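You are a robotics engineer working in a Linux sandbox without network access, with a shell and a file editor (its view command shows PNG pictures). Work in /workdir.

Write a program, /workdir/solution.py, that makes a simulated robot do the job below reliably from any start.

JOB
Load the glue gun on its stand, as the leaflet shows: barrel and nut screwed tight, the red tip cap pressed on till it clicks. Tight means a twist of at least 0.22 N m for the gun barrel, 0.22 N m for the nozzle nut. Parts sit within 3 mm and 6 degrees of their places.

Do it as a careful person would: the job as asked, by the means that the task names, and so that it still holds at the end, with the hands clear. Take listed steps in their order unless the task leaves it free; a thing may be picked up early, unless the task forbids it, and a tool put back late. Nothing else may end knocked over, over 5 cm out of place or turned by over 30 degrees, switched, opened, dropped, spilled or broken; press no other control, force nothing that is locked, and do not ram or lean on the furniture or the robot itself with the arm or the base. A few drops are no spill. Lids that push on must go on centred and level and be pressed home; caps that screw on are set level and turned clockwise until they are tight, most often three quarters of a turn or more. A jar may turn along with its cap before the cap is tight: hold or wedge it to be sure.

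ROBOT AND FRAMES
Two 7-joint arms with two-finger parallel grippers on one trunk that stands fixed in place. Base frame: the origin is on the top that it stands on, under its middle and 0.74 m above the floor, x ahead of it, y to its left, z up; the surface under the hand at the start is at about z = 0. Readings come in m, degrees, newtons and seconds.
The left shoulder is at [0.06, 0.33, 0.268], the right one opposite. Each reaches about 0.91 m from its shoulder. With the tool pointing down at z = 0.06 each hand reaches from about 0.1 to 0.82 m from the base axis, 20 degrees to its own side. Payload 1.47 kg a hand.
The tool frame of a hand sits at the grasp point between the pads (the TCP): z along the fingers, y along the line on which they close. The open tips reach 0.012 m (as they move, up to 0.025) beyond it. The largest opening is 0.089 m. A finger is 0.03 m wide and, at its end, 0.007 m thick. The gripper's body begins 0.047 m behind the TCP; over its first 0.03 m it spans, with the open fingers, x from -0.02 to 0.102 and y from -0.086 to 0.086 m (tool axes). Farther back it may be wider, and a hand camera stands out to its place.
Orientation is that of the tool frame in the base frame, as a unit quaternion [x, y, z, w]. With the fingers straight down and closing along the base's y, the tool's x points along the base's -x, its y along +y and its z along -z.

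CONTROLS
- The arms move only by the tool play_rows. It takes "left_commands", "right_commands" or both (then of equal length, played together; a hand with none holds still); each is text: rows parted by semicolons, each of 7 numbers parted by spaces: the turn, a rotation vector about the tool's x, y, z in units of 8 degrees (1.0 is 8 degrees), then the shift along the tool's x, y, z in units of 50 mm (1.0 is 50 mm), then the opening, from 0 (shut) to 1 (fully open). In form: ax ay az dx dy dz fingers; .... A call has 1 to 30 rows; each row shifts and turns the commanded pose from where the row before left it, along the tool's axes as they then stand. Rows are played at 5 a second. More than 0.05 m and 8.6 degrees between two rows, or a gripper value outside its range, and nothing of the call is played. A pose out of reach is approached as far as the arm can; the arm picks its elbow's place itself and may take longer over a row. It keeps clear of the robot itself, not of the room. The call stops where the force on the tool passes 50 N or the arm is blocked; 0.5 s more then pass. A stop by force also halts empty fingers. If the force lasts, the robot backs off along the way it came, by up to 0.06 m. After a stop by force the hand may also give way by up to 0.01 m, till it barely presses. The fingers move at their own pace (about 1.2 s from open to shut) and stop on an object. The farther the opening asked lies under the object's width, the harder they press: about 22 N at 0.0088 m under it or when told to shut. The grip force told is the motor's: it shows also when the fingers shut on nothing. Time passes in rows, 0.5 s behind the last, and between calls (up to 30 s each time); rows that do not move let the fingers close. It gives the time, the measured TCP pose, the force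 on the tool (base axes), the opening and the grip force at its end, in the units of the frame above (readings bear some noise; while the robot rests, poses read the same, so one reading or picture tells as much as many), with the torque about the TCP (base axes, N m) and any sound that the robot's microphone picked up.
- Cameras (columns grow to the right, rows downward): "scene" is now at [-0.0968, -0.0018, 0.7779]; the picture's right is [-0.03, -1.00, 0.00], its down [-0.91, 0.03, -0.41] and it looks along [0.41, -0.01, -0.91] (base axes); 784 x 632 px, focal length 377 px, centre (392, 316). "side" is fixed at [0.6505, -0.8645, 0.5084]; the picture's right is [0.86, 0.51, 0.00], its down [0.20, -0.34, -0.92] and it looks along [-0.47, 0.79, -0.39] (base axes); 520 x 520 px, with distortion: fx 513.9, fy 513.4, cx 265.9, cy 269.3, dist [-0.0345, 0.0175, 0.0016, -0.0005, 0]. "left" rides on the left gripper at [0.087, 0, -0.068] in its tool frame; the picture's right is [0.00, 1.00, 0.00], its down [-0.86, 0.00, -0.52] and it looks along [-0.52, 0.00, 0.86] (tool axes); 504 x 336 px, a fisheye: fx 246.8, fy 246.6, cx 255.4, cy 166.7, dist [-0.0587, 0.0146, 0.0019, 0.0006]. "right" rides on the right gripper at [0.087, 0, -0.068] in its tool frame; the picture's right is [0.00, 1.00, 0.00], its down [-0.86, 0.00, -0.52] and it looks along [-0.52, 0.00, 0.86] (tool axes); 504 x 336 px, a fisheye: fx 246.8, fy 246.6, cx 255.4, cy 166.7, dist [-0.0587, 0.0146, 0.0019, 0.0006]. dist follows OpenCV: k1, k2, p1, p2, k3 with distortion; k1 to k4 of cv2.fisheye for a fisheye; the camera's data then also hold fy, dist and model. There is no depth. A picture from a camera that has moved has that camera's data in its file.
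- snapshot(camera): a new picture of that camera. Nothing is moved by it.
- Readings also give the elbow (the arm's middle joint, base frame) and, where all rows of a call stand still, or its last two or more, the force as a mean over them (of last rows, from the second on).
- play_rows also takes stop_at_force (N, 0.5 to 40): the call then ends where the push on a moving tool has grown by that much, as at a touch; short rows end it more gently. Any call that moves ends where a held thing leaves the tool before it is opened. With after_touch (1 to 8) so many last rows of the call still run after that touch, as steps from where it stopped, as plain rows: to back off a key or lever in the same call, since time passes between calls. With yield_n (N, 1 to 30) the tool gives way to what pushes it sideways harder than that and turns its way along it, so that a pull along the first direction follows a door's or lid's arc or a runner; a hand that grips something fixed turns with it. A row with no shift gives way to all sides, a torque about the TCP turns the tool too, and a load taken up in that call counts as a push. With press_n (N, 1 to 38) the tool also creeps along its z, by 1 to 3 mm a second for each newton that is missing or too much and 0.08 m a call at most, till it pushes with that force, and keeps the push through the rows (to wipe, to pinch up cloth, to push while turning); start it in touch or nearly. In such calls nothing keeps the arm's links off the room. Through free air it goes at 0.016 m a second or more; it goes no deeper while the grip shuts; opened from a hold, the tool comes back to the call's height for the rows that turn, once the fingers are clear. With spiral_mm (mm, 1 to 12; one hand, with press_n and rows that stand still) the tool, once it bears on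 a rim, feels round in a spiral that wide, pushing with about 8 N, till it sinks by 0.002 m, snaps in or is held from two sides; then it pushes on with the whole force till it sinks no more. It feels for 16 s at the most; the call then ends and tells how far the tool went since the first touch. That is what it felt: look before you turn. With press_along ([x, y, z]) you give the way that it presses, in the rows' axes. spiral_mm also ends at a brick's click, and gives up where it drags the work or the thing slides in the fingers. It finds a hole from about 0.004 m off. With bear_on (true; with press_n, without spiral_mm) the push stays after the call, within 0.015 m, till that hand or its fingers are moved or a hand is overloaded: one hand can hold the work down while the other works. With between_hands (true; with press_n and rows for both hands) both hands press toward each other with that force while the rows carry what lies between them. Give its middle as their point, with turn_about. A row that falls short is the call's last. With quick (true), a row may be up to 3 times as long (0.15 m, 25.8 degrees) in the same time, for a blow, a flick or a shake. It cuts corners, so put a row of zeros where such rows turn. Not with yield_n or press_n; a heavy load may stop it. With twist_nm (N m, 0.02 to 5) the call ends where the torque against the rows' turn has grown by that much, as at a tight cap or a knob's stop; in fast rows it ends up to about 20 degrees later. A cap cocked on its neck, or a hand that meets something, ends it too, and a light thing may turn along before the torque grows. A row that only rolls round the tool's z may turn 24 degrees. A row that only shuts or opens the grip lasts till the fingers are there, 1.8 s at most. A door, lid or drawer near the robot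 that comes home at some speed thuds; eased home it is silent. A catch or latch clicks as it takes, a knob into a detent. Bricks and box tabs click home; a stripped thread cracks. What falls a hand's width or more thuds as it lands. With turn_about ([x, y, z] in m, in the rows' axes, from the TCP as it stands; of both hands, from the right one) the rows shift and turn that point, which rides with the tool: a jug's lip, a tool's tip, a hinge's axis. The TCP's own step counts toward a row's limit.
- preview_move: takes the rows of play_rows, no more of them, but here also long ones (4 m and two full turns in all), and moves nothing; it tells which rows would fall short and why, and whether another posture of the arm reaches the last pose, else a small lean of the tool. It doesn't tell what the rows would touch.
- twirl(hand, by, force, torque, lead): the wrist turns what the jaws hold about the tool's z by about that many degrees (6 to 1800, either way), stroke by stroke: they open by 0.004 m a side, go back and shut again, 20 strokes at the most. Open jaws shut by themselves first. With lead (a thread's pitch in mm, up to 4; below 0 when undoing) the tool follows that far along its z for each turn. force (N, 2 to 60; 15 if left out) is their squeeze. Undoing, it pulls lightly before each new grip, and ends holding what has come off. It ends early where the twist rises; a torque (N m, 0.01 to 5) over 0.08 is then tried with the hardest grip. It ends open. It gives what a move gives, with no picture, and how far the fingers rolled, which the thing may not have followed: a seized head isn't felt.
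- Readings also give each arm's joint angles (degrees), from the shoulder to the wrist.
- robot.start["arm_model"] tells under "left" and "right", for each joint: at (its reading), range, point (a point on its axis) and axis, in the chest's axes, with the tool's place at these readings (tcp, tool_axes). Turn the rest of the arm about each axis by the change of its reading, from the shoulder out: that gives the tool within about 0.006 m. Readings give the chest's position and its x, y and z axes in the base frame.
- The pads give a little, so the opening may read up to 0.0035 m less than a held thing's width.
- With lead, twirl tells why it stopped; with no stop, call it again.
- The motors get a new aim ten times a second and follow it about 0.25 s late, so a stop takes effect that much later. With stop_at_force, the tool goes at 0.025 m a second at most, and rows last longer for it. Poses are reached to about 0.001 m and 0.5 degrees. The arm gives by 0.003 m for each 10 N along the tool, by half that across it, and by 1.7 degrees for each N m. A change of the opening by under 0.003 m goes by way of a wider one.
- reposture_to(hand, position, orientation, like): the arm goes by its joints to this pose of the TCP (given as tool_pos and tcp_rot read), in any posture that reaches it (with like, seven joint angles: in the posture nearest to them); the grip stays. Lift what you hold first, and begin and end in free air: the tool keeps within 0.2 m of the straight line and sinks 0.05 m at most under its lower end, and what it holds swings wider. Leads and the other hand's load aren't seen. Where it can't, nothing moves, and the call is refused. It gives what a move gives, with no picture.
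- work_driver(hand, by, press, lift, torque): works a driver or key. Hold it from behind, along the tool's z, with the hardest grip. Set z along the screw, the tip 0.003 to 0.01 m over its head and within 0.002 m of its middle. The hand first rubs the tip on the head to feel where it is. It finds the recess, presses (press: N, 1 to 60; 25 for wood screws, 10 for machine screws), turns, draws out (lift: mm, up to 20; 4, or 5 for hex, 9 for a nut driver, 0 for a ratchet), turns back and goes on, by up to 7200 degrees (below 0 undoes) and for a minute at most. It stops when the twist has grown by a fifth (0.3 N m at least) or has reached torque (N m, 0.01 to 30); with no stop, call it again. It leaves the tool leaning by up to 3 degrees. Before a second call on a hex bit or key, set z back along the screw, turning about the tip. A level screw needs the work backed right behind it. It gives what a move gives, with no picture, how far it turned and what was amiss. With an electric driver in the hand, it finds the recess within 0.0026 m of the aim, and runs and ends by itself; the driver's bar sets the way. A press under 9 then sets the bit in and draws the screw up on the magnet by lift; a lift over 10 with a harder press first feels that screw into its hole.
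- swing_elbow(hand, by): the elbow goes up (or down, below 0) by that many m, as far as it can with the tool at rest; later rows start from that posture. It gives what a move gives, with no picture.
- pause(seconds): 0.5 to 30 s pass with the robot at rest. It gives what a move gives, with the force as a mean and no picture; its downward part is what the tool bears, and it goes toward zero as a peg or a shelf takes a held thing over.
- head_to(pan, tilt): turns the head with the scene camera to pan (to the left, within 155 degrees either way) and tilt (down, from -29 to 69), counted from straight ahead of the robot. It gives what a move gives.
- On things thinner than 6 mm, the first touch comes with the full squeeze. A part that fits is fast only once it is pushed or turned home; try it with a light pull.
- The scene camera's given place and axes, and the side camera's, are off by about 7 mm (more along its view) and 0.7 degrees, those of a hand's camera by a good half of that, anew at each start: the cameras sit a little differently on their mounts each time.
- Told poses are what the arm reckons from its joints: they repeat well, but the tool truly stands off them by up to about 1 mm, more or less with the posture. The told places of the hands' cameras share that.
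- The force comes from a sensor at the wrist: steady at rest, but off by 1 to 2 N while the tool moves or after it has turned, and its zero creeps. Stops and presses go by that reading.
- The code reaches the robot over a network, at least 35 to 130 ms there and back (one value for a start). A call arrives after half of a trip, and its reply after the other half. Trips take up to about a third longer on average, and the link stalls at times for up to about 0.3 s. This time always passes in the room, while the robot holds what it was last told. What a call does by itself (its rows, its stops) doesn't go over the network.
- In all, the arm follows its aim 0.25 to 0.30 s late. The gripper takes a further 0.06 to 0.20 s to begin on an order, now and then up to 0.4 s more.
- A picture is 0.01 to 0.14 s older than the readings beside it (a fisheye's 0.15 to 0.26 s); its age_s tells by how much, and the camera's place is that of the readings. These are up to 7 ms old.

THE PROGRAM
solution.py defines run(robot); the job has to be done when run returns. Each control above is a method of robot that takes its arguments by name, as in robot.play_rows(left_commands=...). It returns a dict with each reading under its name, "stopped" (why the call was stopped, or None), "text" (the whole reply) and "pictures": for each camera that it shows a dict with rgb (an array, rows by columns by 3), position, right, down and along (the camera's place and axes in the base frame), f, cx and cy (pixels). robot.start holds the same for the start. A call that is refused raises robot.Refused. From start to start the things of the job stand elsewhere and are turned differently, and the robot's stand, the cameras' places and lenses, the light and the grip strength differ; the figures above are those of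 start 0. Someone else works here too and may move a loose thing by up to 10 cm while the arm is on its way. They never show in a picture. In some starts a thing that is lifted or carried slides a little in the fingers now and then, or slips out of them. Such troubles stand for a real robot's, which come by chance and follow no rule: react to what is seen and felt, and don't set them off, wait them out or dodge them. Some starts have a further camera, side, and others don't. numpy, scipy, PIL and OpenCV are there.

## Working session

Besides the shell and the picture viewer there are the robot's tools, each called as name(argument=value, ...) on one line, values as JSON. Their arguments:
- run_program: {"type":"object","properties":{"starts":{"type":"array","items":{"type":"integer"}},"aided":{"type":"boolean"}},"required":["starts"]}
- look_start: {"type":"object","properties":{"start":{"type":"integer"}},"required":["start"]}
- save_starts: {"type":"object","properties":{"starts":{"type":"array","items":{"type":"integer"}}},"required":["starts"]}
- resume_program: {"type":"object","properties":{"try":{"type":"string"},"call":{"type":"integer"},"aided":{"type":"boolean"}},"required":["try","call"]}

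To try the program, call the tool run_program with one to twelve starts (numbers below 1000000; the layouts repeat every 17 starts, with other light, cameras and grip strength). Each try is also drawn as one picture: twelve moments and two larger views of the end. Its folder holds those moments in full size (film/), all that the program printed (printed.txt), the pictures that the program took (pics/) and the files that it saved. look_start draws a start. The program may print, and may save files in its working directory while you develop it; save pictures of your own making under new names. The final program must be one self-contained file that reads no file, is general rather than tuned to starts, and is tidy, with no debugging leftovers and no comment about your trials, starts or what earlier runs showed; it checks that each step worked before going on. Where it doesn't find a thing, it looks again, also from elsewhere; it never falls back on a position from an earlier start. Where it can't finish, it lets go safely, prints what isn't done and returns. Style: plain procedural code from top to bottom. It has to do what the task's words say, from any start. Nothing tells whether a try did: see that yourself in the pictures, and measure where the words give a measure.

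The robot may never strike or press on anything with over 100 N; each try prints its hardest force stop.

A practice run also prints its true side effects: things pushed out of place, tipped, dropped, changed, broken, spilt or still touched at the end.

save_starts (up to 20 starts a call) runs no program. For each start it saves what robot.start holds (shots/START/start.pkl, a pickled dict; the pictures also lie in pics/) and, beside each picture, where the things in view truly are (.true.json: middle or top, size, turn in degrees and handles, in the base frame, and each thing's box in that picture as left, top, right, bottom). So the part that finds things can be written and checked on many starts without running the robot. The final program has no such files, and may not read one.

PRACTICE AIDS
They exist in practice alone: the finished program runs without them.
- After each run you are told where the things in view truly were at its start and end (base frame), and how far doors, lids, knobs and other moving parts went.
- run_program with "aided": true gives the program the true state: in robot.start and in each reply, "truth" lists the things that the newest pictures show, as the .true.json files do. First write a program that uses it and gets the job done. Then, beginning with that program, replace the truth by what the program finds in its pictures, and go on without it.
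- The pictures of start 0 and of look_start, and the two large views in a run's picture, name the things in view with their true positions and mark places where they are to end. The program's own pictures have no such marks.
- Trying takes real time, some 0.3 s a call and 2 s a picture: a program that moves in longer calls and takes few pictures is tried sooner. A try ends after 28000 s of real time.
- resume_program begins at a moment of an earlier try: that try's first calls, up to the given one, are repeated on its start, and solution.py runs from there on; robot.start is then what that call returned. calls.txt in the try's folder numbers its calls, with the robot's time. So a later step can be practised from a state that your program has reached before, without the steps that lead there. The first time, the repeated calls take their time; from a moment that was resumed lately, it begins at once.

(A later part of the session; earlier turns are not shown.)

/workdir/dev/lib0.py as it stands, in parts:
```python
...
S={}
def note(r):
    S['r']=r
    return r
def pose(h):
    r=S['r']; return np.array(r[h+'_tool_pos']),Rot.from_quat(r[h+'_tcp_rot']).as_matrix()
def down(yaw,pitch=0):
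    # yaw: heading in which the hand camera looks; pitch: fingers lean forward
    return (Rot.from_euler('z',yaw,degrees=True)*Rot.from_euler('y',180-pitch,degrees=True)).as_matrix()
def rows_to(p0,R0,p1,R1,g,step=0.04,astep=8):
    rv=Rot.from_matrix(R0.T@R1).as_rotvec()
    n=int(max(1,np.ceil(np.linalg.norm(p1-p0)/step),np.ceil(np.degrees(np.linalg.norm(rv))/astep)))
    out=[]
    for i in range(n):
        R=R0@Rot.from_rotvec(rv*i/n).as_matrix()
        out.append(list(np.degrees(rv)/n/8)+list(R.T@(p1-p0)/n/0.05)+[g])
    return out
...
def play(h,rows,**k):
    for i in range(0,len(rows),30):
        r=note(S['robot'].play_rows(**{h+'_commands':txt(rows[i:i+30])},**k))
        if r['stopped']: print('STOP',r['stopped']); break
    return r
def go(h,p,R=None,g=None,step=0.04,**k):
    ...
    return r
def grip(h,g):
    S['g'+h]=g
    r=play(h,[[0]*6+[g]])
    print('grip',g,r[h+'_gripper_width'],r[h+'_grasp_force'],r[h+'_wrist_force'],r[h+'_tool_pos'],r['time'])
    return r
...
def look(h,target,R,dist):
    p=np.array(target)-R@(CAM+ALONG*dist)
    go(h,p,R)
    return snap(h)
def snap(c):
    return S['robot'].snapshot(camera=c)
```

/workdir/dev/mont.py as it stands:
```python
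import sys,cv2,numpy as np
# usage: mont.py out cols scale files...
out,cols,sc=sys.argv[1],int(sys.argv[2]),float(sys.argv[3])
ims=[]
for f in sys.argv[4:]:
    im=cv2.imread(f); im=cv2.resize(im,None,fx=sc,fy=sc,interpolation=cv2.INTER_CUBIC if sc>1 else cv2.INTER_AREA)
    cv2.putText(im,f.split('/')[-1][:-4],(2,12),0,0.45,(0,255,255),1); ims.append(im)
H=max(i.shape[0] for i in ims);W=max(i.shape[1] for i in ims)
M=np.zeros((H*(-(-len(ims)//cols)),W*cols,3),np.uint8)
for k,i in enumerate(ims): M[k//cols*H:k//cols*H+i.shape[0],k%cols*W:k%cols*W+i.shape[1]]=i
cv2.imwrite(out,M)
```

```bash
cd /workdir; python3 - <<'E'
s=open('dev/lib0.py').read()
a=s.index('def go(');b=s.index('def grip(')
s=s[:a]+'''def go(h,p,R=None,g=None,step=0.04,quiet=True,**k):
    p0,R0=S.get('c'+h) or pose(h)
    if R is None: R=R0
    if g is None: g=S.get('g'+h,1)
    S['g'+h]=g
    p=np.round(np.array(p,float),3)
    r=play(h,rows_to(p0,R0,p,R,g,step),**k)
    p1,R1=pose(h)
    e=np.degrees(Rot.from_matrix(R.T@R1).as_rotvec())
    bad=r['stopped'] or np.abs(p1-p).max()>0.002 or np.abs(e).max()>1
    S['c'+h]=None if bad else (p,R)
    if bad or not quiet: print('go',h,np.round(p,4),'err',np.round((p1-p)*1000,1),np.round(e,2),'F',r[h+'_wrist_force'],'w',r[h+'_gripper_width'],r[h+'_grasp_force'],'t',r['time'],r[h+'_joint angles'])
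    return r
def rep(h,p,R,like=None):
    k={} if like is None else {'like':like}
    r=note(S['robot'].reposture_to(hand=h,position=[float(v) for v in p],orientation=[float(v) for v in Rot.from_matrix(R).as_quat()],**k))
    S['c'+h]=None
    print('rep',r['stopped'],r[h+'_tool_pos'],r[h+'_joint angles'])
def show(h,tag=''):
    r=S['r']
    std=('stopped','text','time','truth','pictures','chest position','chest axes','head pan, tilt')
    print(tag,'p',r[h+'_tool_pos'],'q',r[h+'_tcp_rot'],'F',r[h+'_wrist_force'],'T',r[h+'_ft_torque'],'w',r[h+'_gripper_width'],r[h+'_grasp_force'],'t',r['time'],r['stopped'],{k:v for k,v in r.items() if k not in std and not k.startswith(('left_','right_')) and 'joints allow' not in k})
'''+s[b:]
open('dev/lib0.py','w').write(s)
E
cat dev/lib0.py > solution.py; cat >> solution.py <<'E'
def run(robot):
    S['robot']=robot; note(robot.start)
    T={t['name']:np.array(t['centre']) for t in robot.start['truth']}
    h='right'
    go('left',[0.3,0.3,0.35],down(0))
    rep(h,[0.35,-0.2,0.25],down(-135),[40,0,0,100,0,100,0])
    st=np.array([0.305,-0.095,0.0])
    for yaw in (-135,-45,-135,135):
        R=down(yaw)
        go(h,st+[0,0,0.17],R); snap(h)
        go(h,st+[0,0,0.10],R); snap(h)
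        go(h,st+[0,0,0.17],R)
    go(h,st+[0,0,0.17],down(-135))
    for g in (0.6,0.3,0): grip(h,g); snap(h)
    grip(h,1)
    # low views of the stand and the rack
    go(h,st+[0,0,0.17],down(-135,40)); look(h,st+[0,0,0.04],down(-135,45),0.09)
    go(h,st+[0,0,0.2],down(-135,40))
    go(h,[0.47,-0.19,0.2],down(-135,40));look(h,[0.47,-0.19,0.025],down(-135,38),0.085)
    go(h,[0.47,-0.19,0.2],down(-135,40));go(h,[0.4,-0.2,0.25],down(-135))
    # the left hand watches from the side
    P=np.array([0.3,-0.06,0.3])
    RL=down(-90,59)
    rep('left',[0.3,0.2,0.4],down(-90,59))
    for name,gz in (('pusher disc',0.02),('short glue cartridge',0.075),('gun barrel',0.075),('neck seal',0.04),('bead nozzle',0.04),('nozzle nut',0.028),('tip cap',0.026)):
        c=T[name]; R=down(180)
        go(h,[c[0],c[1],0.25],R); go(h,[c[0],c[1],gz+0.05],R); snap(h); go(h,[c[0],c[1],gz],R,step=0.01); snap(h)
        grip(h,0); show(h,name); snap(h)
        go(h,[c[0],c[1],0.25],R); go(h,P+[0,-0.1,0],R); snap(h)
        go('left',P+[0,-0.02,-0.01],RL)
        snap('left')
        go(h,P+[0,-0.1,0],down(135,0)); snap('left')
        go(h,P+[0,-0.1,-0.02],Rot.from_euler('x',60,degrees=True).as_matrix()@down(180)); snap('left')
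        go(h,P+[0,-0.1,0],R)
        go('left',[0.3,0.25,0.4],RL)
        go(h,[c[0],c[1],0.25],R); go(h,[c[0],c[1],gz+0.01],R);go(h,[c[0],c[1],gz],R,stop_at_force=4); grip(h,1)
        go(h,[c[0],c[1],0.25],R)
E
```

```text
(no output)
```

run_program(starts=[3], aided=true)

```text
start 3: the program ran to its end; ended at 283 s after 201 calls; force stops 1, the hardest at 50 N; side effects: none; picture: runs/006_start3/film.png
truly, at the start (base frame, m): pusher disc middle [0.347, 0.028, 0.009], turned -73.0 degrees; short glue cartridge middle [0.248, 0.112, 0.051], turned 39.0 degrees; neck seal middle [0.46, -0.18, 0.027], turned -45.0 degrees; bead nozzle middle [0.504, -0.343, 0.034], turned 9.0 degrees; gun barrel middle [0.151, -0.018, 0.05], turned 175.0 degrees; nozzle nut middle [0.386, -0.264, 0.015], turned -151.0 degrees; tip cap middle [0.567, -0.136, 0.01], turned 45.0 degrees; leaflet middle [0.5, 0.104, 0.133], turned -45.0 degrees
truly, at the end (base frame, m): pusher disc middle [0.347, 0.028, 0.009], turned -75.0 degrees; short glue cartridge middle [0.249, 0.111, 0.051], turned 36.0 degrees; neck seal middle [0.46, -0.179, 0.027], turned -45.0 degrees; bead nozzle middle [0.504, -0.343, 0.034], turned 11.0 degrees; gun barrel middle [0.153, -0.017, 0.05], turned 175.0 degrees; nozzle nut middle [0.385, -0.263, 0.015], turned -162.0 degrees; tip cap middle [0.567, -0.136, 0.01], turned 45.0 degrees; leaflet middle [0.505, 0.111, 0.133], turned -43.0 degrees
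go right [ 0.46 -0.18  0.05] err [ 0.1  2.3 -0.7] [ 0.34  0.23 -0.11] F [0.2, -0.3, 0.3] w 0.0207 28.3 t 179.8 [62.2, 14.0, -40.4, 137.4, 17.2, 32.7, 8.0]
grip 1 0.0884 0.0 [-0.1, 0.0, -0.2] [0.4605, -0.1794, 0.0413] 183.4
grip 0 0.0122 27.9 [0.1, -0.1, 0.0] [0.5041, -0.3423, 0.0405] 192.2
bead nozzle p [0.5041, -0.3423, 0.0405] q [1.0, 0.001, 0.0, 0.0] F [0.1, -0.1, 0.0] T [0.03, 0.0, 0.01] w 0.0122 27.9 t 192.2 None {'hardest press of base, trunk or arm so far': '50 N', 'stops so far': '4, the hardest at 50 N'}
STOP stopped in row 9 (left hand): the arm was blocked (hand on something outside); the commanded pose is now the measured one
go left [0.3  0.25 0.4 ] err [ -6.9 -41.  -15.1] [ 0.72  0.21 -0.04] F [-1.9, 1.8, 1.6] w 0.0887 0.1 t 208.5 [-41.7, -45.3, 10.3, 142.3, 57.3, 115.8, 63.0]
STOP stopped in row 1 (right hand): the force on the tool changed by as much as was asked; the commanded pose now lies on the row's line, as far along as the tool got
go right [ 0.504 -0.343  0.04 ] err [-0.5  0.5  3.2] [-0.11  0.   -0.11] F [-0.1, 0.0, 0.2] w 0.0119 27.3 t 213.5 [120.9, -25.8, -123.4, 132.3, -35.9, 38.5, 24.1]
grip 1 0.0887 0.1 [-0.2, 0.0, -0.1] [0.5046, -0.3429, 0.0431] 215.3
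grip 0 0.034 27.6 [-0.2, -0.2, 0.2] [0.3855, -0.2635, 0.0281] 223.8
nozzle nut p [0.3855, -0.2635, 0.0281] q [1.0, 0.0, -0.001, 0.0] F [-0.2, -0.2, 0.2] T [0.03, -0.02, 0.0] w 0.034 27.6 t 223.8 None {'hardest press of base, trunk or arm so far': '59 N', 'stops so far': '5, the hardest at 50 N'}
STOP stopped in row 9 (left hand): the arm was blocked (hand on something outside); the commanded pose is now the measured one
go left [0.3  0.25 0.4 ] err [ -4.  -42.2 -14.6] [ 0.05 -0.04  0.25] F [-2.0, 1.9, 1.5] w 0.0887 0.1 t 239.9 [-42.4, -45.6, 10.8, 142.5, 58.2, 115.6, 62.9]
grip 1 0.0887 0.0 [0.1, 0.1, 0.0] [0.3845, -0.2633, 0.0278] 246.6
grip 0 0.0136 27.9 [-0.2, 0.3, -0.3] [0.567, -0.1371, 0.0259] 256.9
tip cap p [0.567, -0.1371, 0.0259] q [1.0, -0.001, -0.001, -0.001] F [-0.2, 0.3, -0.3] T [-0.04, -0.04, -0.01] w 0.0136 27.9 t 256.9 None {'hardest press of base, trunk or arm so far': '59 N', 'stops so far': '6, the hardest at 50 N'}
STOP stopped in row 9 (left hand): the arm was blocked (hand on something outside); the commanded pose is now the measured one
go left [0.3  0.25 0.4 ] err [ -3.  -43.1 -14.7] [ 0.11 -0.04  0.03] F [-1.9, 2.0, 1.4] w 0.0887 0.1 t 272.6 [-42.2, -45.5, 11.0, 142.5, 58.3, 115.4, 63.1]
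grip 1 0.0887 0.1 [-0.1, -0.4, 0.3] [0.5671, -0.1357, 0.0266] 280.9
```

```bash
cd /workdir; R=$(ls -d runs/*|tail -1); head -12 $R/printed.txt; ls $R/pics/*png | xargs -n1 basename | tr '\n' ' '
```

```text
rep None [0.3501, -0.1994, 0.2497] [44.5, -32.4, -17.1, 141.6, -9.6, 70.0, -11.8]
grip 0.6 0.0527 0.0 [-0.9, -1.3, -1.8] [0.305, -0.0952, 0.1694] 31.2
grip 0.3 0.0269 0.0 [-1.0, -1.1, -1.9] [0.305, -0.0952, 0.1694] 32.8
grip 0 0.0 22.7 [-1.1, -1.1, -1.9] [0.3051, -0.0953, 0.1705] 34.3
grip 1 0.0887 0.0 [-0.9, -1.1, -1.8] [0.3051, -0.0953, 0.1704] 36.4
rep None [0.3001, 0.2, 0.4003] [-39.2, -45.3, 9.9, 140.5, 59.1, 114.3, 66.3]
grip 0 0.034 28.8 [-1.4, -3.4, 6.2] [0.3488, 0.0273, 0.0246] 60.1
pusher disc p [0.3488, 0.0273, 0.0246] q [1.0, 0.0, 0.001, 0.0] F [-1.4, -3.4, 6.2] T [-0.05, -0.07, 0.09] w 0.034 28.8 t 60.1 None {}
STOP stopped in row 9 (left hand): the arm was blocked (hand on something outside); the commanded pose is now the measured one
go left [0.3  0.25 0.4 ] err [ -2.8 -42.7 -15.3] [-0.15 -0.22 -0.1 ] F [-2.5, 2.1, 1.6] w 0.0887 0.0 t 75.8 [-40.3, -45.4, 9.7, 142.9, 58.0, 114.1, 63.9]
STOP stopped in row 1 (right hand): the force on the tool changed by as much as was asked; the commanded pose now lies on the row's line, as far along as the tool got
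go right [0.347 0.028 0.02 ] err [2.  0.5 6.4] [0.   0.23 0.23] F [0.1, 0.1, 0.1] w 0.0337 28.0 t 82.2 [52.6, 18.6, -1.5, 130.9, 0.7, 30.4, 50.9]
000_left.png 000_right.png 000_scene.png 000_side.png 005_right.png 007_right.png 011_right.png 013_right.png 017_right.png 019_right.png 023_right.png 025_right.png 030_right.png 032_right.png 034_right.png 039_right.png 044_right.png 051_right.png 054_right.png 056_right.png 060_right.png 062_left.png 064_left.png 067_left.png 079_right.png 082_right.png 084_right.png 088_right.png 090_left.png 092_left.png 095_left.png 107_right.png 110_right.png 112_right.png 115_right.png 118_left.png 120_left.png 122_left.png 134_right.png 137_right.png 139_right.png 142_right.png 145_left.png 147_left.png 149_left.png 161_right.png 163_right.png 165_right.png 169_right.png 171_left.png 173_left.png 175_left.png 187_right.png 189_right.png 191_right.png 194_right.png 197_left.png 199_left.png 201_left.png 212_right.png 214_right.png 217_right.png 220_right.png 222_left.png 224_left.png 226_left.png 
```

```bash
cd /workdir; R=runs/006_start3; grep -v "left" $R/printed.txt | sed -n 7,32p | cut -c1-220; cd $R/pics; python3 ../../../dev/mont.py ../../../pics/a.png 3 1 062_left.png 067_left.png 090_left.png 095_left.png 118_left.png 122_left.png 145_left.png 149_left.png 171_left.png 175_left.png 197_left.png 201_left.png 222_left.png 226_left.png; python3 ../../../dev/mont.py ../../../pics/b.png 2 1.5 039_right.png 044_right.png 007_right.png 034_right.png
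```

```text
grip 0 0.034 28.8 [-1.4, -3.4, 6.2] [0.3488, 0.0273, 0.0246] 60.1
pusher disc p [0.3488, 0.0273, 0.0246] q [1.0, 0.0, 0.001, 0.0] F [-1.4, -3.4, 6.2] T [-0.05, -0.07, 0.09] w 0.034 28.8 t 60.1 None {}
STOP stopped in row 1 (right hand): the force on the tool changed by as much as was asked; the commanded pose now lies on the row's line, as far along as the tool got
go right [0.347 0.028 0.02 ] err [2.  0.5 6.4] [0.   0.23 0.23] F [0.1, 0.1, 0.1] w 0.0337 28.0 t 82.2 [52.6, 18.6, -1.5, 130.9, 0.7, 30.4, 50.9]
grip 1 0.0884 0.0 [0.1, 0.0, 0.1] [0.349, 0.0279, 0.0264] 83.8
grip 0 0.0394 26.8 [0.3, 0.1, 0.4] [0.2474, 0.1115, 0.0756] 92.6
short glue cartridge p [0.2474, 0.1115, 0.0756] q [1.0, -0.003, -0.001, 0.002] F [0.3, 0.1, 0.4] T [0.0, -0.02, 0.0] w 0.0394 26.8 t 92.6 None {'stops so far': 1}
STOP stopped in row 1 (right hand): the force on the tool changed by as much as was asked; the commanded pose now lies on the row's line, as far along as the tool got
go right [0.248 0.112 0.075] err [ 0.7 -0.7  0.5] [-0.11  0.23  0.11] F [0.1, -0.4, 0.6] w 0.0394 26.2 t 114.7 [65.5, 15.0, 1.4, 125.5, -0.9, 39.6, 67.6]
grip 1 0.0887 0.0 [0.2, -0.1, 0.4] [0.2486, 0.1113, 0.0754] 116.3
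grip 0 0.0513 27.5 [-0.5, 0.0, 0.1] [0.1506, -0.017, 0.0759] 125.8
STOP stopped in row 1 (right hand): the force on the tool changed by as much as was asked; the commanded pose now lies on the row's line, as far along as the tool got
go right [ 0.151 -0.018  0.075] err [0.5 0.2 1.1] [-0.11  0.    0.23] F [0.0, 0.0, -0.6] w 0.0513 27.4 t 146.9 [71.5, -10.9, 2.3, 157.4, 0.7, 33.6, 73.4]
grip 1 0.0887 0.2 [0.0, -0.2, 0.4] [0.1515, -0.0179, 0.0761] 148.3
grip 0 0.0211 28.1 [0.0, -2.3, 0.3] [0.4605, -0.179, 0.0395] 159.2
neck seal p [0.4605, -0.179, 0.0395] q [1.0, -0.002, 0.0, 0.001] F [0.0, -2.3, 0.3] T [0.0, 0.0, -0.01] w 0.0211 28.1 t 159.2 None {'hardest press of base, trunk or arm so far': '44 N', 'stops so far': '3, the hardest at
go right [ 0.46 -0.18  0.05] err [ 0.1  2.3 -0.7] [ 0.34  0.23 -0.11] F [0.2, -0.3, 0.3] w 0.0207 28.3 t 179.8 [62.2, 14.0, -40.4, 137.4, 17.2, 32.7, 8.0]
grip 1 0.0884 0.0 [-0.1, 0.0, -0.2] [0.4605, -0.1794, 0.0413] 183.4
grip 0 0.0122 27.9 [0.1, -0.1, 0.0] [0.5041, -0.3423, 0.0405] 192.2
bead nozzle p [0.5041, -0.3423, 0.0405] q [1.0, 0.001, 0.0, 0.0] F [0.1, -0.1, 0.0] T [0.03, 0.0, 0.01] w 0.0122 27.9 t 192.2 None {'hardest press of base, trunk or arm so far': '50 N', 'stops so far': '4, the hardest at
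STOP stopped in row 1 (right hand): the force on the tool changed by as much as was asked; the commanded pose now lies on the row's line, as far along as the tool got
go right [ 0.504 -0.343  0.04 ] err [-0.5  0.5  3.2] [-0.11  0.   -0.11] F [-0.1, 0.0, 0.2] w 0.0119 27.3 t 213.5 [120.9, -25.8, -123.4, 132.3, -35.9, 38.5, 24.1]
grip 1 0.0887 0.1 [-0.2, 0.0, -0.1] [0.5046, -0.3429, 0.0431] 215.3
grip 0 0.034 27.6 [-0.2, -0.2, 0.2] [0.3855, -0.2635, 0.0281] 223.8
nozzle nut p [0.3855, -0.2635, 0.0281] q [1.0, 0.0, -0.001, 0.0] F [-0.2, -0.2, 0.2] T [0.03, -0.02, 0.0] w 0.034 27.6 t 223.8 None {'hardest press of base, trunk or arm so far': '59 N', 'stops so far': '5, the hardest a
grip 1 0.0887 0.0 [0.1, 0.1, 0.0] [0.3845, -0.2633, 0.0278] 246.6
```

View /workdir/runs/006_start3/film.png

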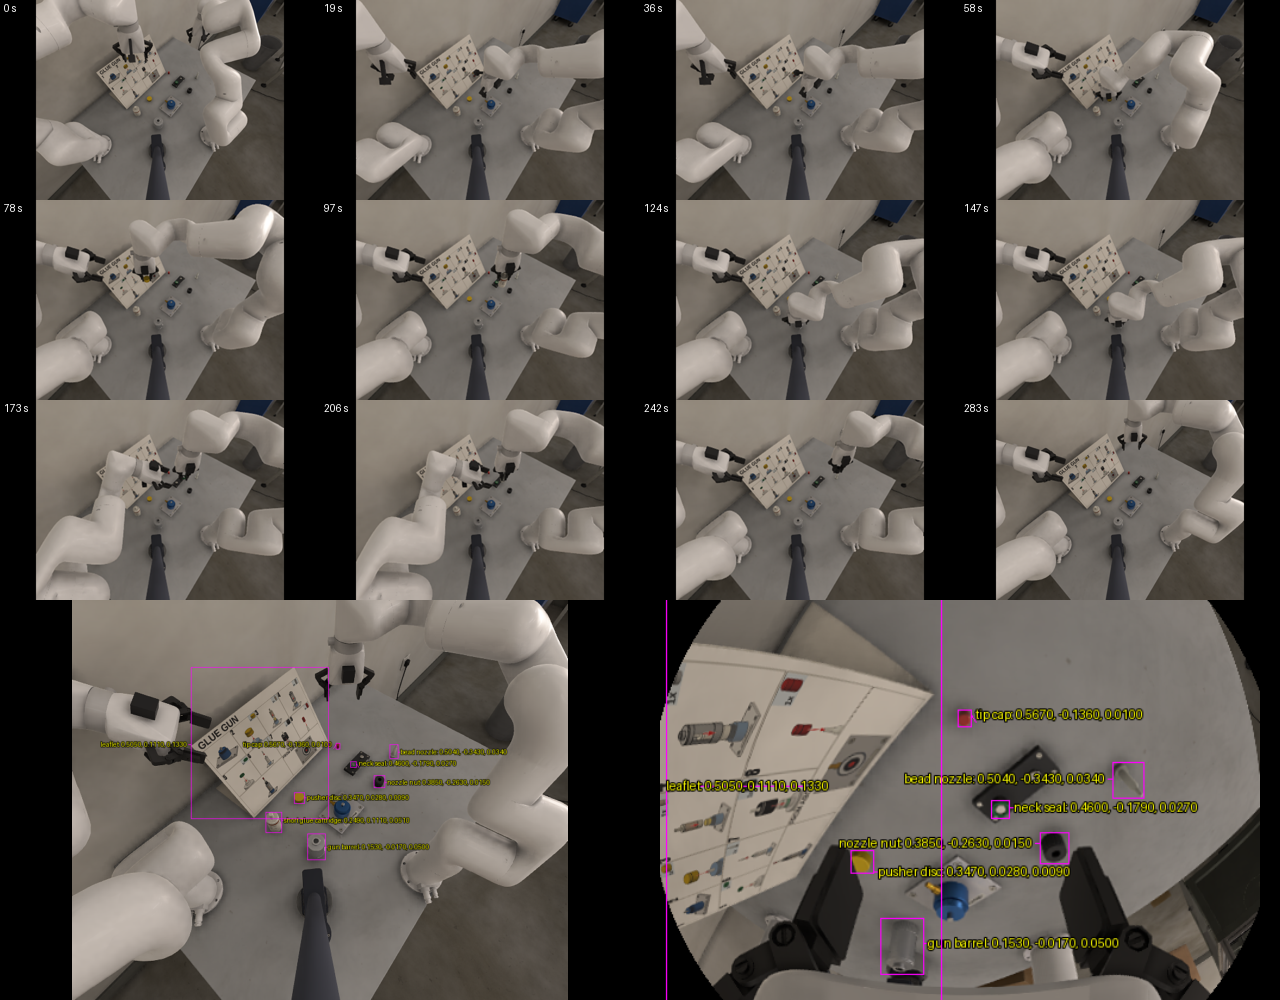

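View /workdir/pics/a.png

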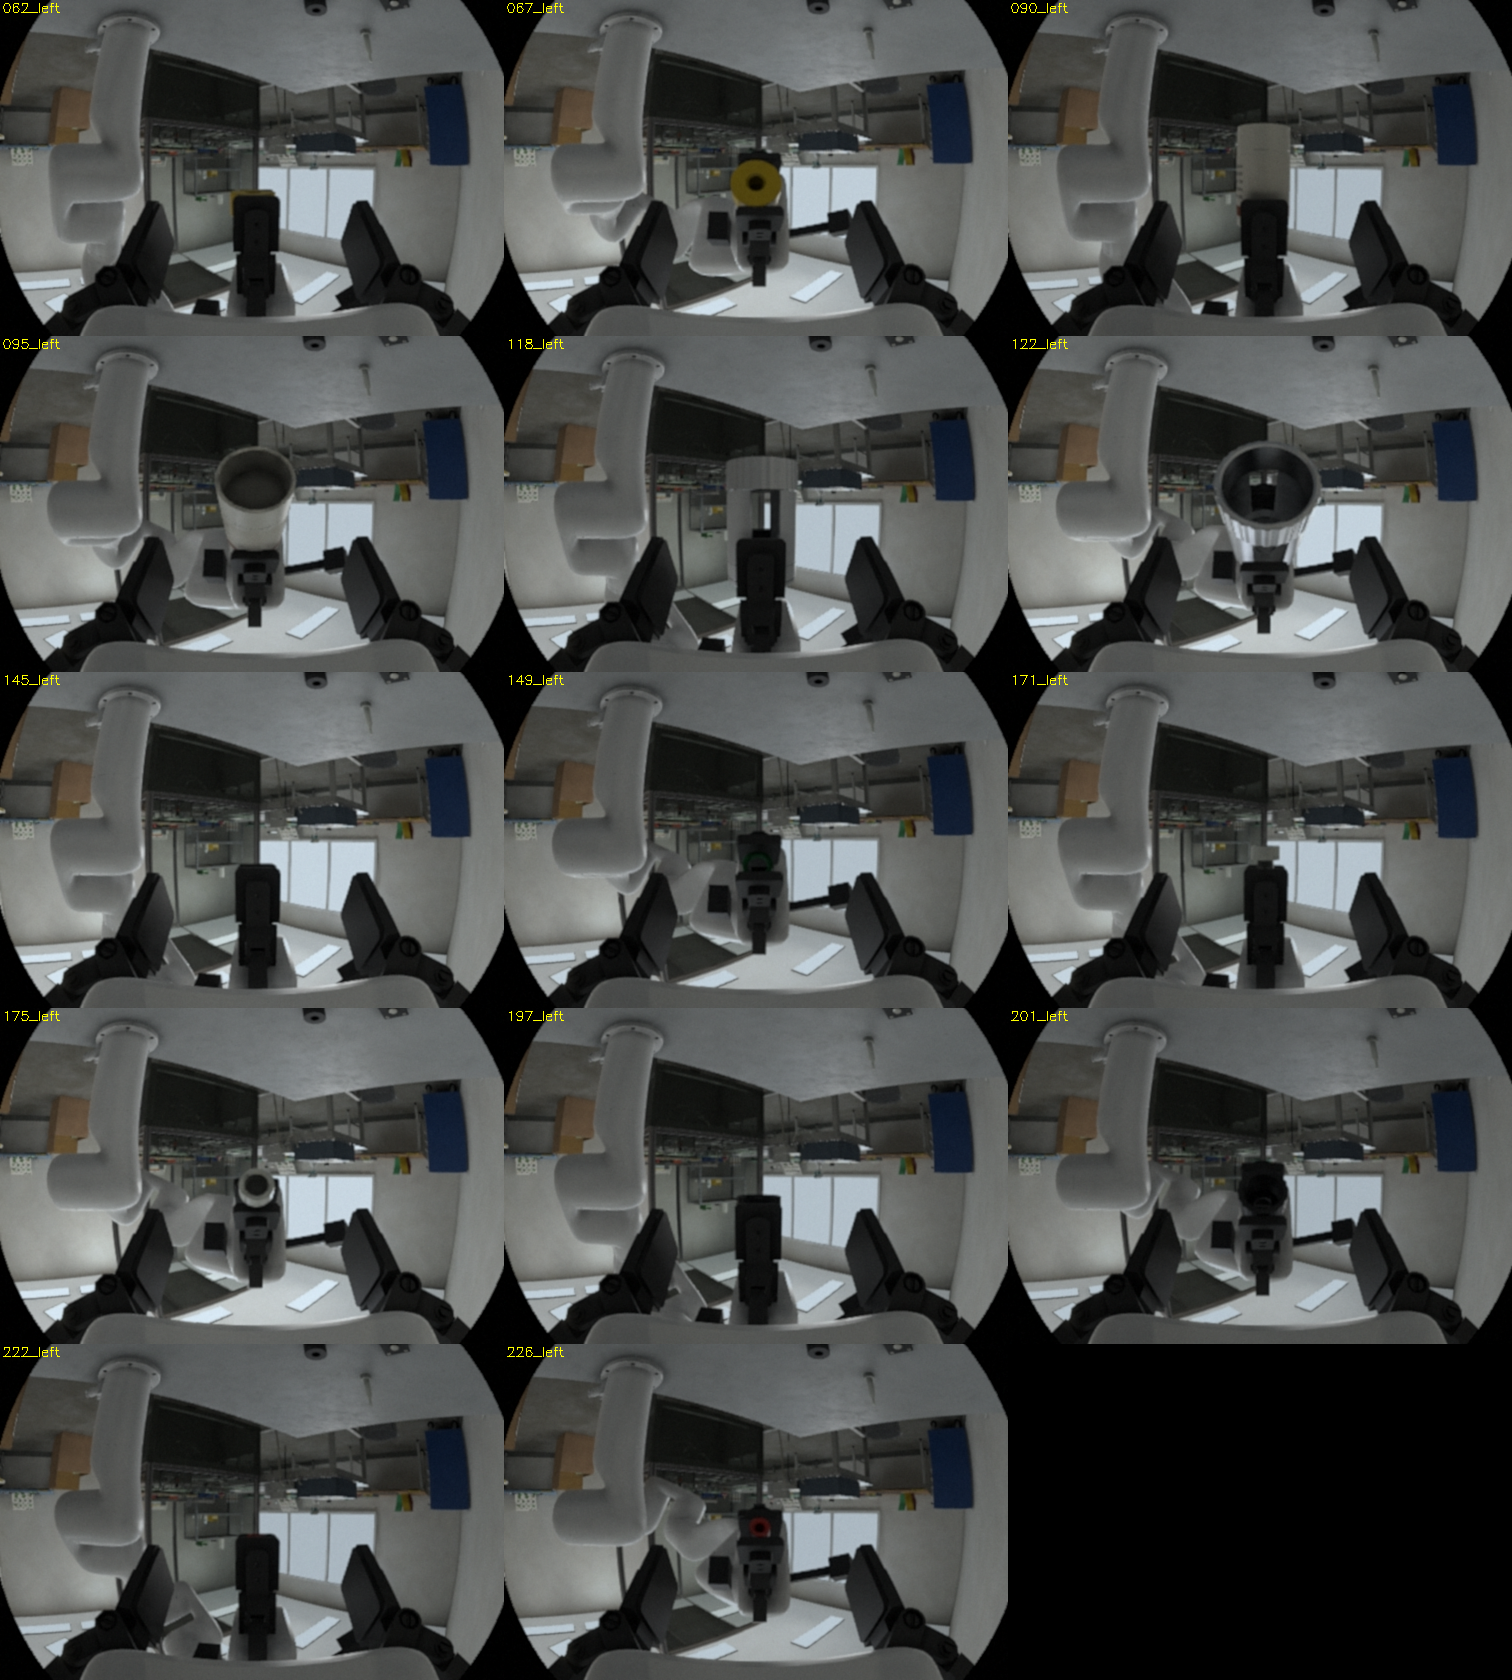

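View /workdir/pics/b.png

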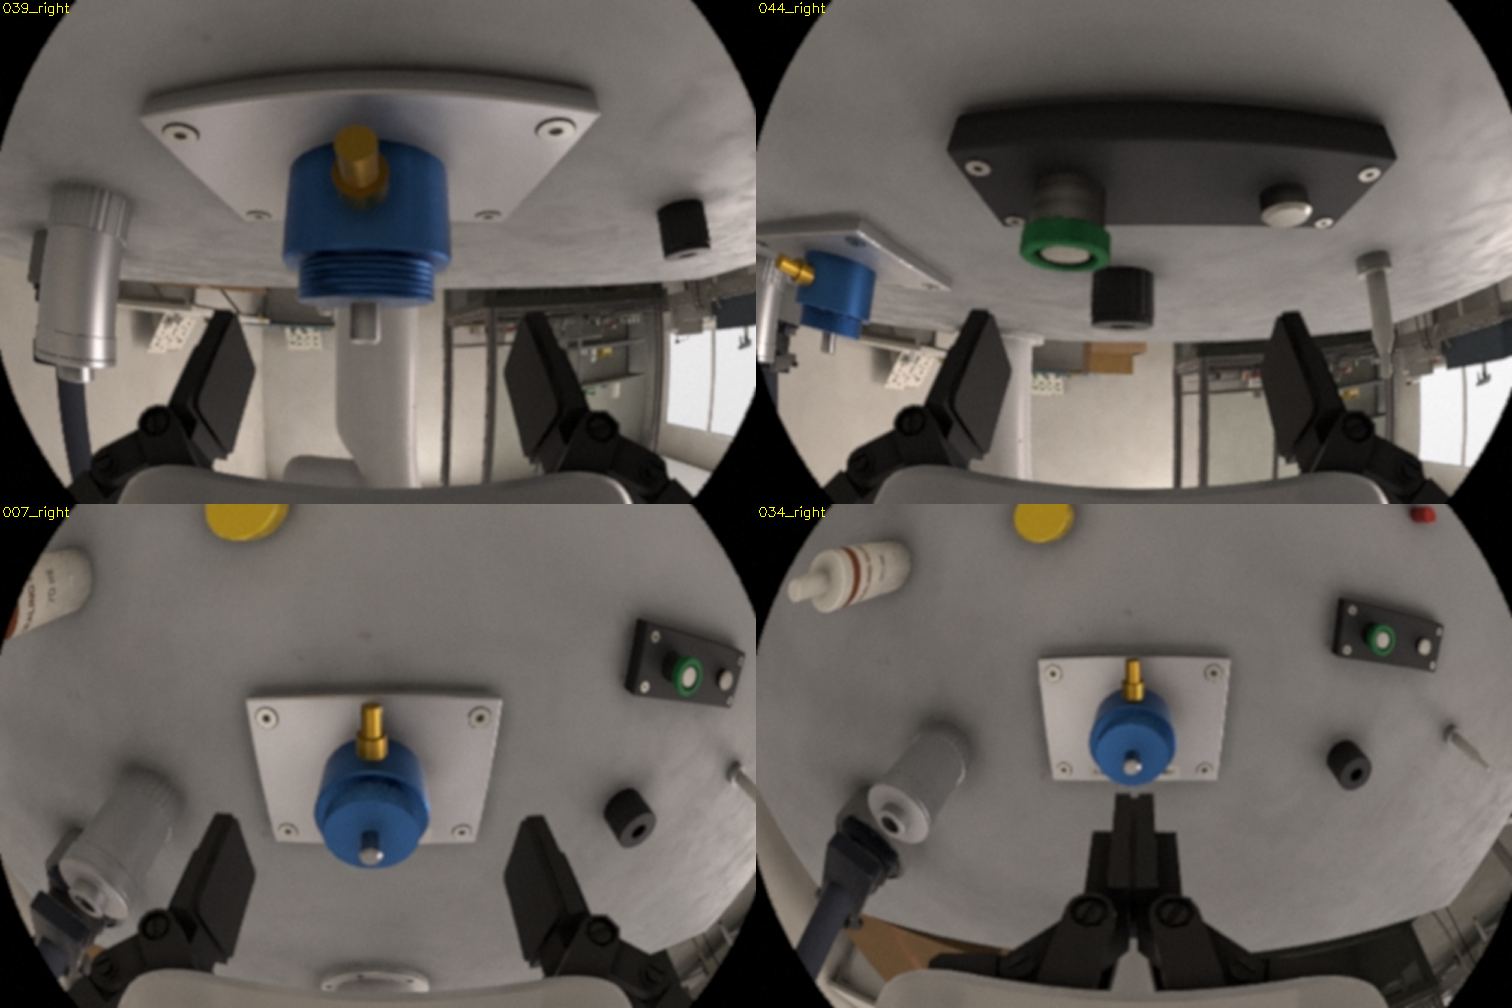

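```bash
cd /workdir; cat > dev/cam0.py <<'E'
import numpy as np,cv2,json
from scipy.spatial.transform import Rotation as Rot
from scipy.optimize import least_squares
def load(f):
    d=json.load(open(f+'.json')); d={k:(np.array(v) if isinstance(v,list) else v) for k,v in d.items()}
    d['rgb']=cv2.imread(f+'.png')[:,:,::-1].copy(); return d
def frame(d,c=np.zeros(6)):
    R=np.column_stack([d['right'],d['down'],d['along']])
    return d['position']+R@c[:3],R@Rot.from_rotvec(c[3:6]).as_matrix()
def proj(d,P,c=np.zeros(6)):
    o,R=frame(d,c); q=(np.asarray(P)-o)@R
    if d.get('model')!='fisheye': return q[...,:2]/q[...,2:]*d['f']+[d['cx'],d['cy']]
    r=np.hypot(q[...,0],q[...,1])+1e-12; th=np.arctan2(r,q[...,2]);k=d['dist']
    s=th*(1+k[0]*th**2+k[1]*th**4+k[2]*th**6+k[3]*th**8)/r
    return np.stack([d['cx']+d['f']*s*q[...,0],d['cy']+d['fy']*s*q[...,1]],-1)
def ray(d,uv,c=np.zeros(6)):
    o,R=frame(d,c); x=(uv[0]-d['cx'])/d['f'];y=(uv[1]-d['cy'])/d.get('fy',d['f'])
    if d.get('model')!='fisheye':
        v=np.array([x,y,1]); return o,R@v/np.linalg.norm(v)
    rd=np.hypot(x,y);th=rd;k=d['dist']
    for i in range(20): th=rd/(1+k[0]*th**2+k[1]*th**4+k[2]*th**6+k[3]*th**8)
    return o,R@np.array([np.sin(th)*x/rd,np.sin(th)*y/rd,np.cos(th)])
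def onz(d,uv,z,c=np.zeros(6)):
    o,v=ray(d,uv,c); return o+v*(z-o[2])/v[2]
E
cat > dev/c1.py <<'E'
from cam0 import *
np.set_printoptions(precision=4,suppress=True,linewidth=160)
D={n:load(f'runs/006_start3/pics/{n:03d}_right') for n in (5,7,11,13,17,19,23,25,34,39,44)}
d=D[7]
P=[onz(d,np.array(u)/1.5,0.006) for u in ((266,214),(480,214),(461,328),(288,327))]
P+=[onz(D[34],np.array(u)/1.5,0.012) for u in ((1352-756,106),(1347-756,146),(1433-756,161),(1437-756,127))]
P=np.array(P)
def find(d,p,c,rad,win):
    g=cv2.cvtColor(d['rgb'],cv2.COLOR_RGB2GRAY).astype(np.float32)
    a=np.arange(-win-30,win+31)*0.0002; X,Y=np.meshgrid(a,a)
    uv=proj(d,p+np.stack([X,Y,0*X],-1),c).astype(np.float32)
    im=cv2.remap(g,uv[...,0],uv[...,1],cv2.INTER_CUBIC)
    b=np.arange(-30,31)*0.0002; r=np.hypot(*np.meshgrid(b,b))
    t=cv2.GaussianBlur((r>rad*0.4).astype(np.float32),(0,0),3); m=(r<rad*0.8); t=(t-t[m].mean())*m
    s=cv2.matchTemplate(im,t.astype(np.float32),cv2.TM_CCORR)/np.abs(t).sum()
    j,i=np.unravel_index(s.argmax(),s.shape)
    return proj(d,p+[(i-win)*.0002,(j-win)*.0002,0],c),s.max()
c=np.zeros(6)
for win in (35,12,8):
    obs=[]
    for n,d in D.items():
        for k,p in enumerate(P[:4]):
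            u=proj(d,p,c)
            if not(30<u[0]<470 and 10<u[1]<290) or n==44: continue
            uv,s=find(d,p,c,0.0045,win)
            if s>5: obs.append((n,k,uv))
    f=lambda x:np.concatenate([proj(D[n],x[6+3*k:9+3*k],x[:6])-uv for n,k,uv in obs])
    r=least_squares(f,np.r_[c,P[:4].ravel()],loss='cauchy',x_scale=0.001)
    c=r.x[:6];P[:4]=r.x[6:].reshape(-1,3)
    print(len(obs),c[:3]*1000,np.degrees(c[3:]),np.median(np.abs(r.fun)))
print(P[:4],P[:4].mean(0),[np.linalg.norm(P[i]-P[(i+1)%4]) for i in range(4)])
for n in D: print(n,np.round([e for (m,k,uv),e in zip(obs,r.fun.reshape(-1,2)) if m==n],2).tolist())
np.save('dev/c3r.npy',c)
# nominal camera in the tool frame
import pickle,glob
for h in('left','right'):
  A=[]
  for f in glob.glob('shots/*/start.pkl'):
    s=pickle.load(open(f,'rb'));R=Rot.from_quat(s[h+'_tcp_rot']).as_matrix();o,C=frame(s['pictures'][h])
    A.append(np.r_[R.T@(o-s[h+'_tool_pos']),(R.T@C).T.ravel()])
  print(h,np.mean(A,0),np.std(A,0))
E
python3 dev/c1.py
```

```text
40 [ 1.7162  0.8221 -1.8405] [-0.6637 -0.182   0.0919] 0.19923623939307333
40 [ 1.8355  0.6722 -2.0122] [-0.6861 -0.2057  0.0375] 0.171673867194734
40 [ 1.7289  0.7679 -1.9197] [-0.6624 -0.1819  0.0602] 0.17362954629945193
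[[ 0.2702 -0.0504  0.0089]
 [ 0.346  -0.1267  0.0088]
 [ 0.2908 -0.1814  0.0092]
 [ 0.2152 -0.1051  0.009 ]] [ 0.2805 -0.1159  0.009 ] [np.float64(0.10760718848955392), np.float64(0.07762294587489674), np.float64(0.10740317002321248), np.float64(0.07755244458532011)]
5 [[0.25, 0.02], [0.14, 0.14], [0.24, -0.18], [0.47, -0.18]]
7 [[-0.54, -0.13], [0.48, -0.36], [0.31, 0.0], [-0.24, 0.03]]
11 [[-0.48, -0.14], [-0.3, -0.2], [-0.08, 0.0], [-0.29, 0.07]]
13 [[0.47, -0.02], [-0.0, 0.01], [-0.12, 0.36], [-0.34, 0.07]]
17 [[-0.16, -0.1], [-0.13, 0.13], [-0.48, -0.17], [-0.14, -0.28]]
19 [[-0.19, -0.13], [0.99, -0.18], [0.44, 0.11], [-0.07, 0.14]]
23 [[0.37, -0.3], [0.62, -0.06], [0.3, 0.01], [0.02, -0.26]]
25 [[-0.26, 0.76], [-0.54, 0.51], [-0.15, 0.49], [-0.48, 0.31]]
34 [[0.13, 0.15], [-0.01, 0.27], [-0.02, 0.03], [0.26, 0.03]]
39 [[0.92, -0.01], [-0.25, -0.05], [-0.17, -0.35], [-0.07, -0.14]]
44 []
left [ 0.0864  0.0001 -0.0668  0.0001  1.      0.0001 -0.8559  0.0001 -0.5172 -0.5172 -0.      0.8559] [0.0008 0.0006 0.0003 0.0011 0.     0.0011 0.0005 0.0012 0.0008 0.0008 0.001  0.0005]
right [ 0.0866 -0.0002 -0.0676  0.0001  1.      0.0001 -0.8559  0.0001 -0.5172 -0.5172 -0.      0.8559] [0.0008 0.0006 0.0005 0.0009 0.     0.0011 0.0006 0.001  0.001  0.001  0.001  0.0006]
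```

```bash
cd /workdir; cat > dev/rect.py <<'E'
from cam0 import *
def limbview(d,c,xy,z0,z1,rmax=0.035,res=0.000125,gain=1):
    # picture in which (r,z) of a body of revolution's limb can be read directly
    o,R=frame(d,c); v=o[:2]-xy; rho=np.linalg.norm(v); v/=rho; w=np.array([-v[1],v[0]])
    r=np.arange(-rmax,rmax,res); z=np.arange(z1,z0,-res); Rr,Z=np.meshgrid(r,z)
    cs=np.abs(Rr)/rho
    XY=xy+(np.abs(Rr)*cs)[...,None]*v+(Rr*np.sqrt(1-cs**2))[...,None]*w
    uv=proj(d,np.dstack([XY,Z]),c).astype(np.float32)
    im=cv2.remap(d['rgb'][:,:,::-1].copy(),uv[...,0],uv[...,1],cv2.INTER_CUBIC)
    im=np.clip(im*float(gain),0,255).astype(np.uint8)
    for k in range(int(np.ceil(z0*200)),int(z1*200)+1):
        y=int((z1-k/200)/res); cv2.line(im,(0,y),(14,y),(0,255,255)); cv2.putText(im,str(k*5),(16,y+4),0,0.4,(0,255,255))
        for j in range(-int(rmax*200),int(rmax*200)+1): cv2.circle(im,(int((j/200+rmax)/res),y),1,(0,0,255) if j==0 else (0,255,255),-1)
    return im
if __name__=='__main__':
    c=np.load('dev/c3r.npy');L=lambda n:load(f'runs/006_start3/pics/{n:03d}_right')
    ims=[limbview(L(39),c,np.array([0.2805,-0.1159]),-0.005,0.11),limbview(L(39),c,np.array([0.151,-0.018]),-0.005,0.11),limbview(L(44),c,np.array([0.46,-0.18]),-0.005,0.11,0.02),limbview(L(44),c,np.array([0.504,-0.343]),-0.005,0.11,0.02)]
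    cv2.imwrite('pics/a.png',np.hstack(ims))
E
python3 dev/rect.py; cd runs/006_start3/pics;  python3 ../../../dev/mont.py ../../../pics/b.png 3 1 0{51,54,56,79,82,84}_right.png {107,110,112,134,137,139,161,163,165}_right.png
```

```text
(no output)
```

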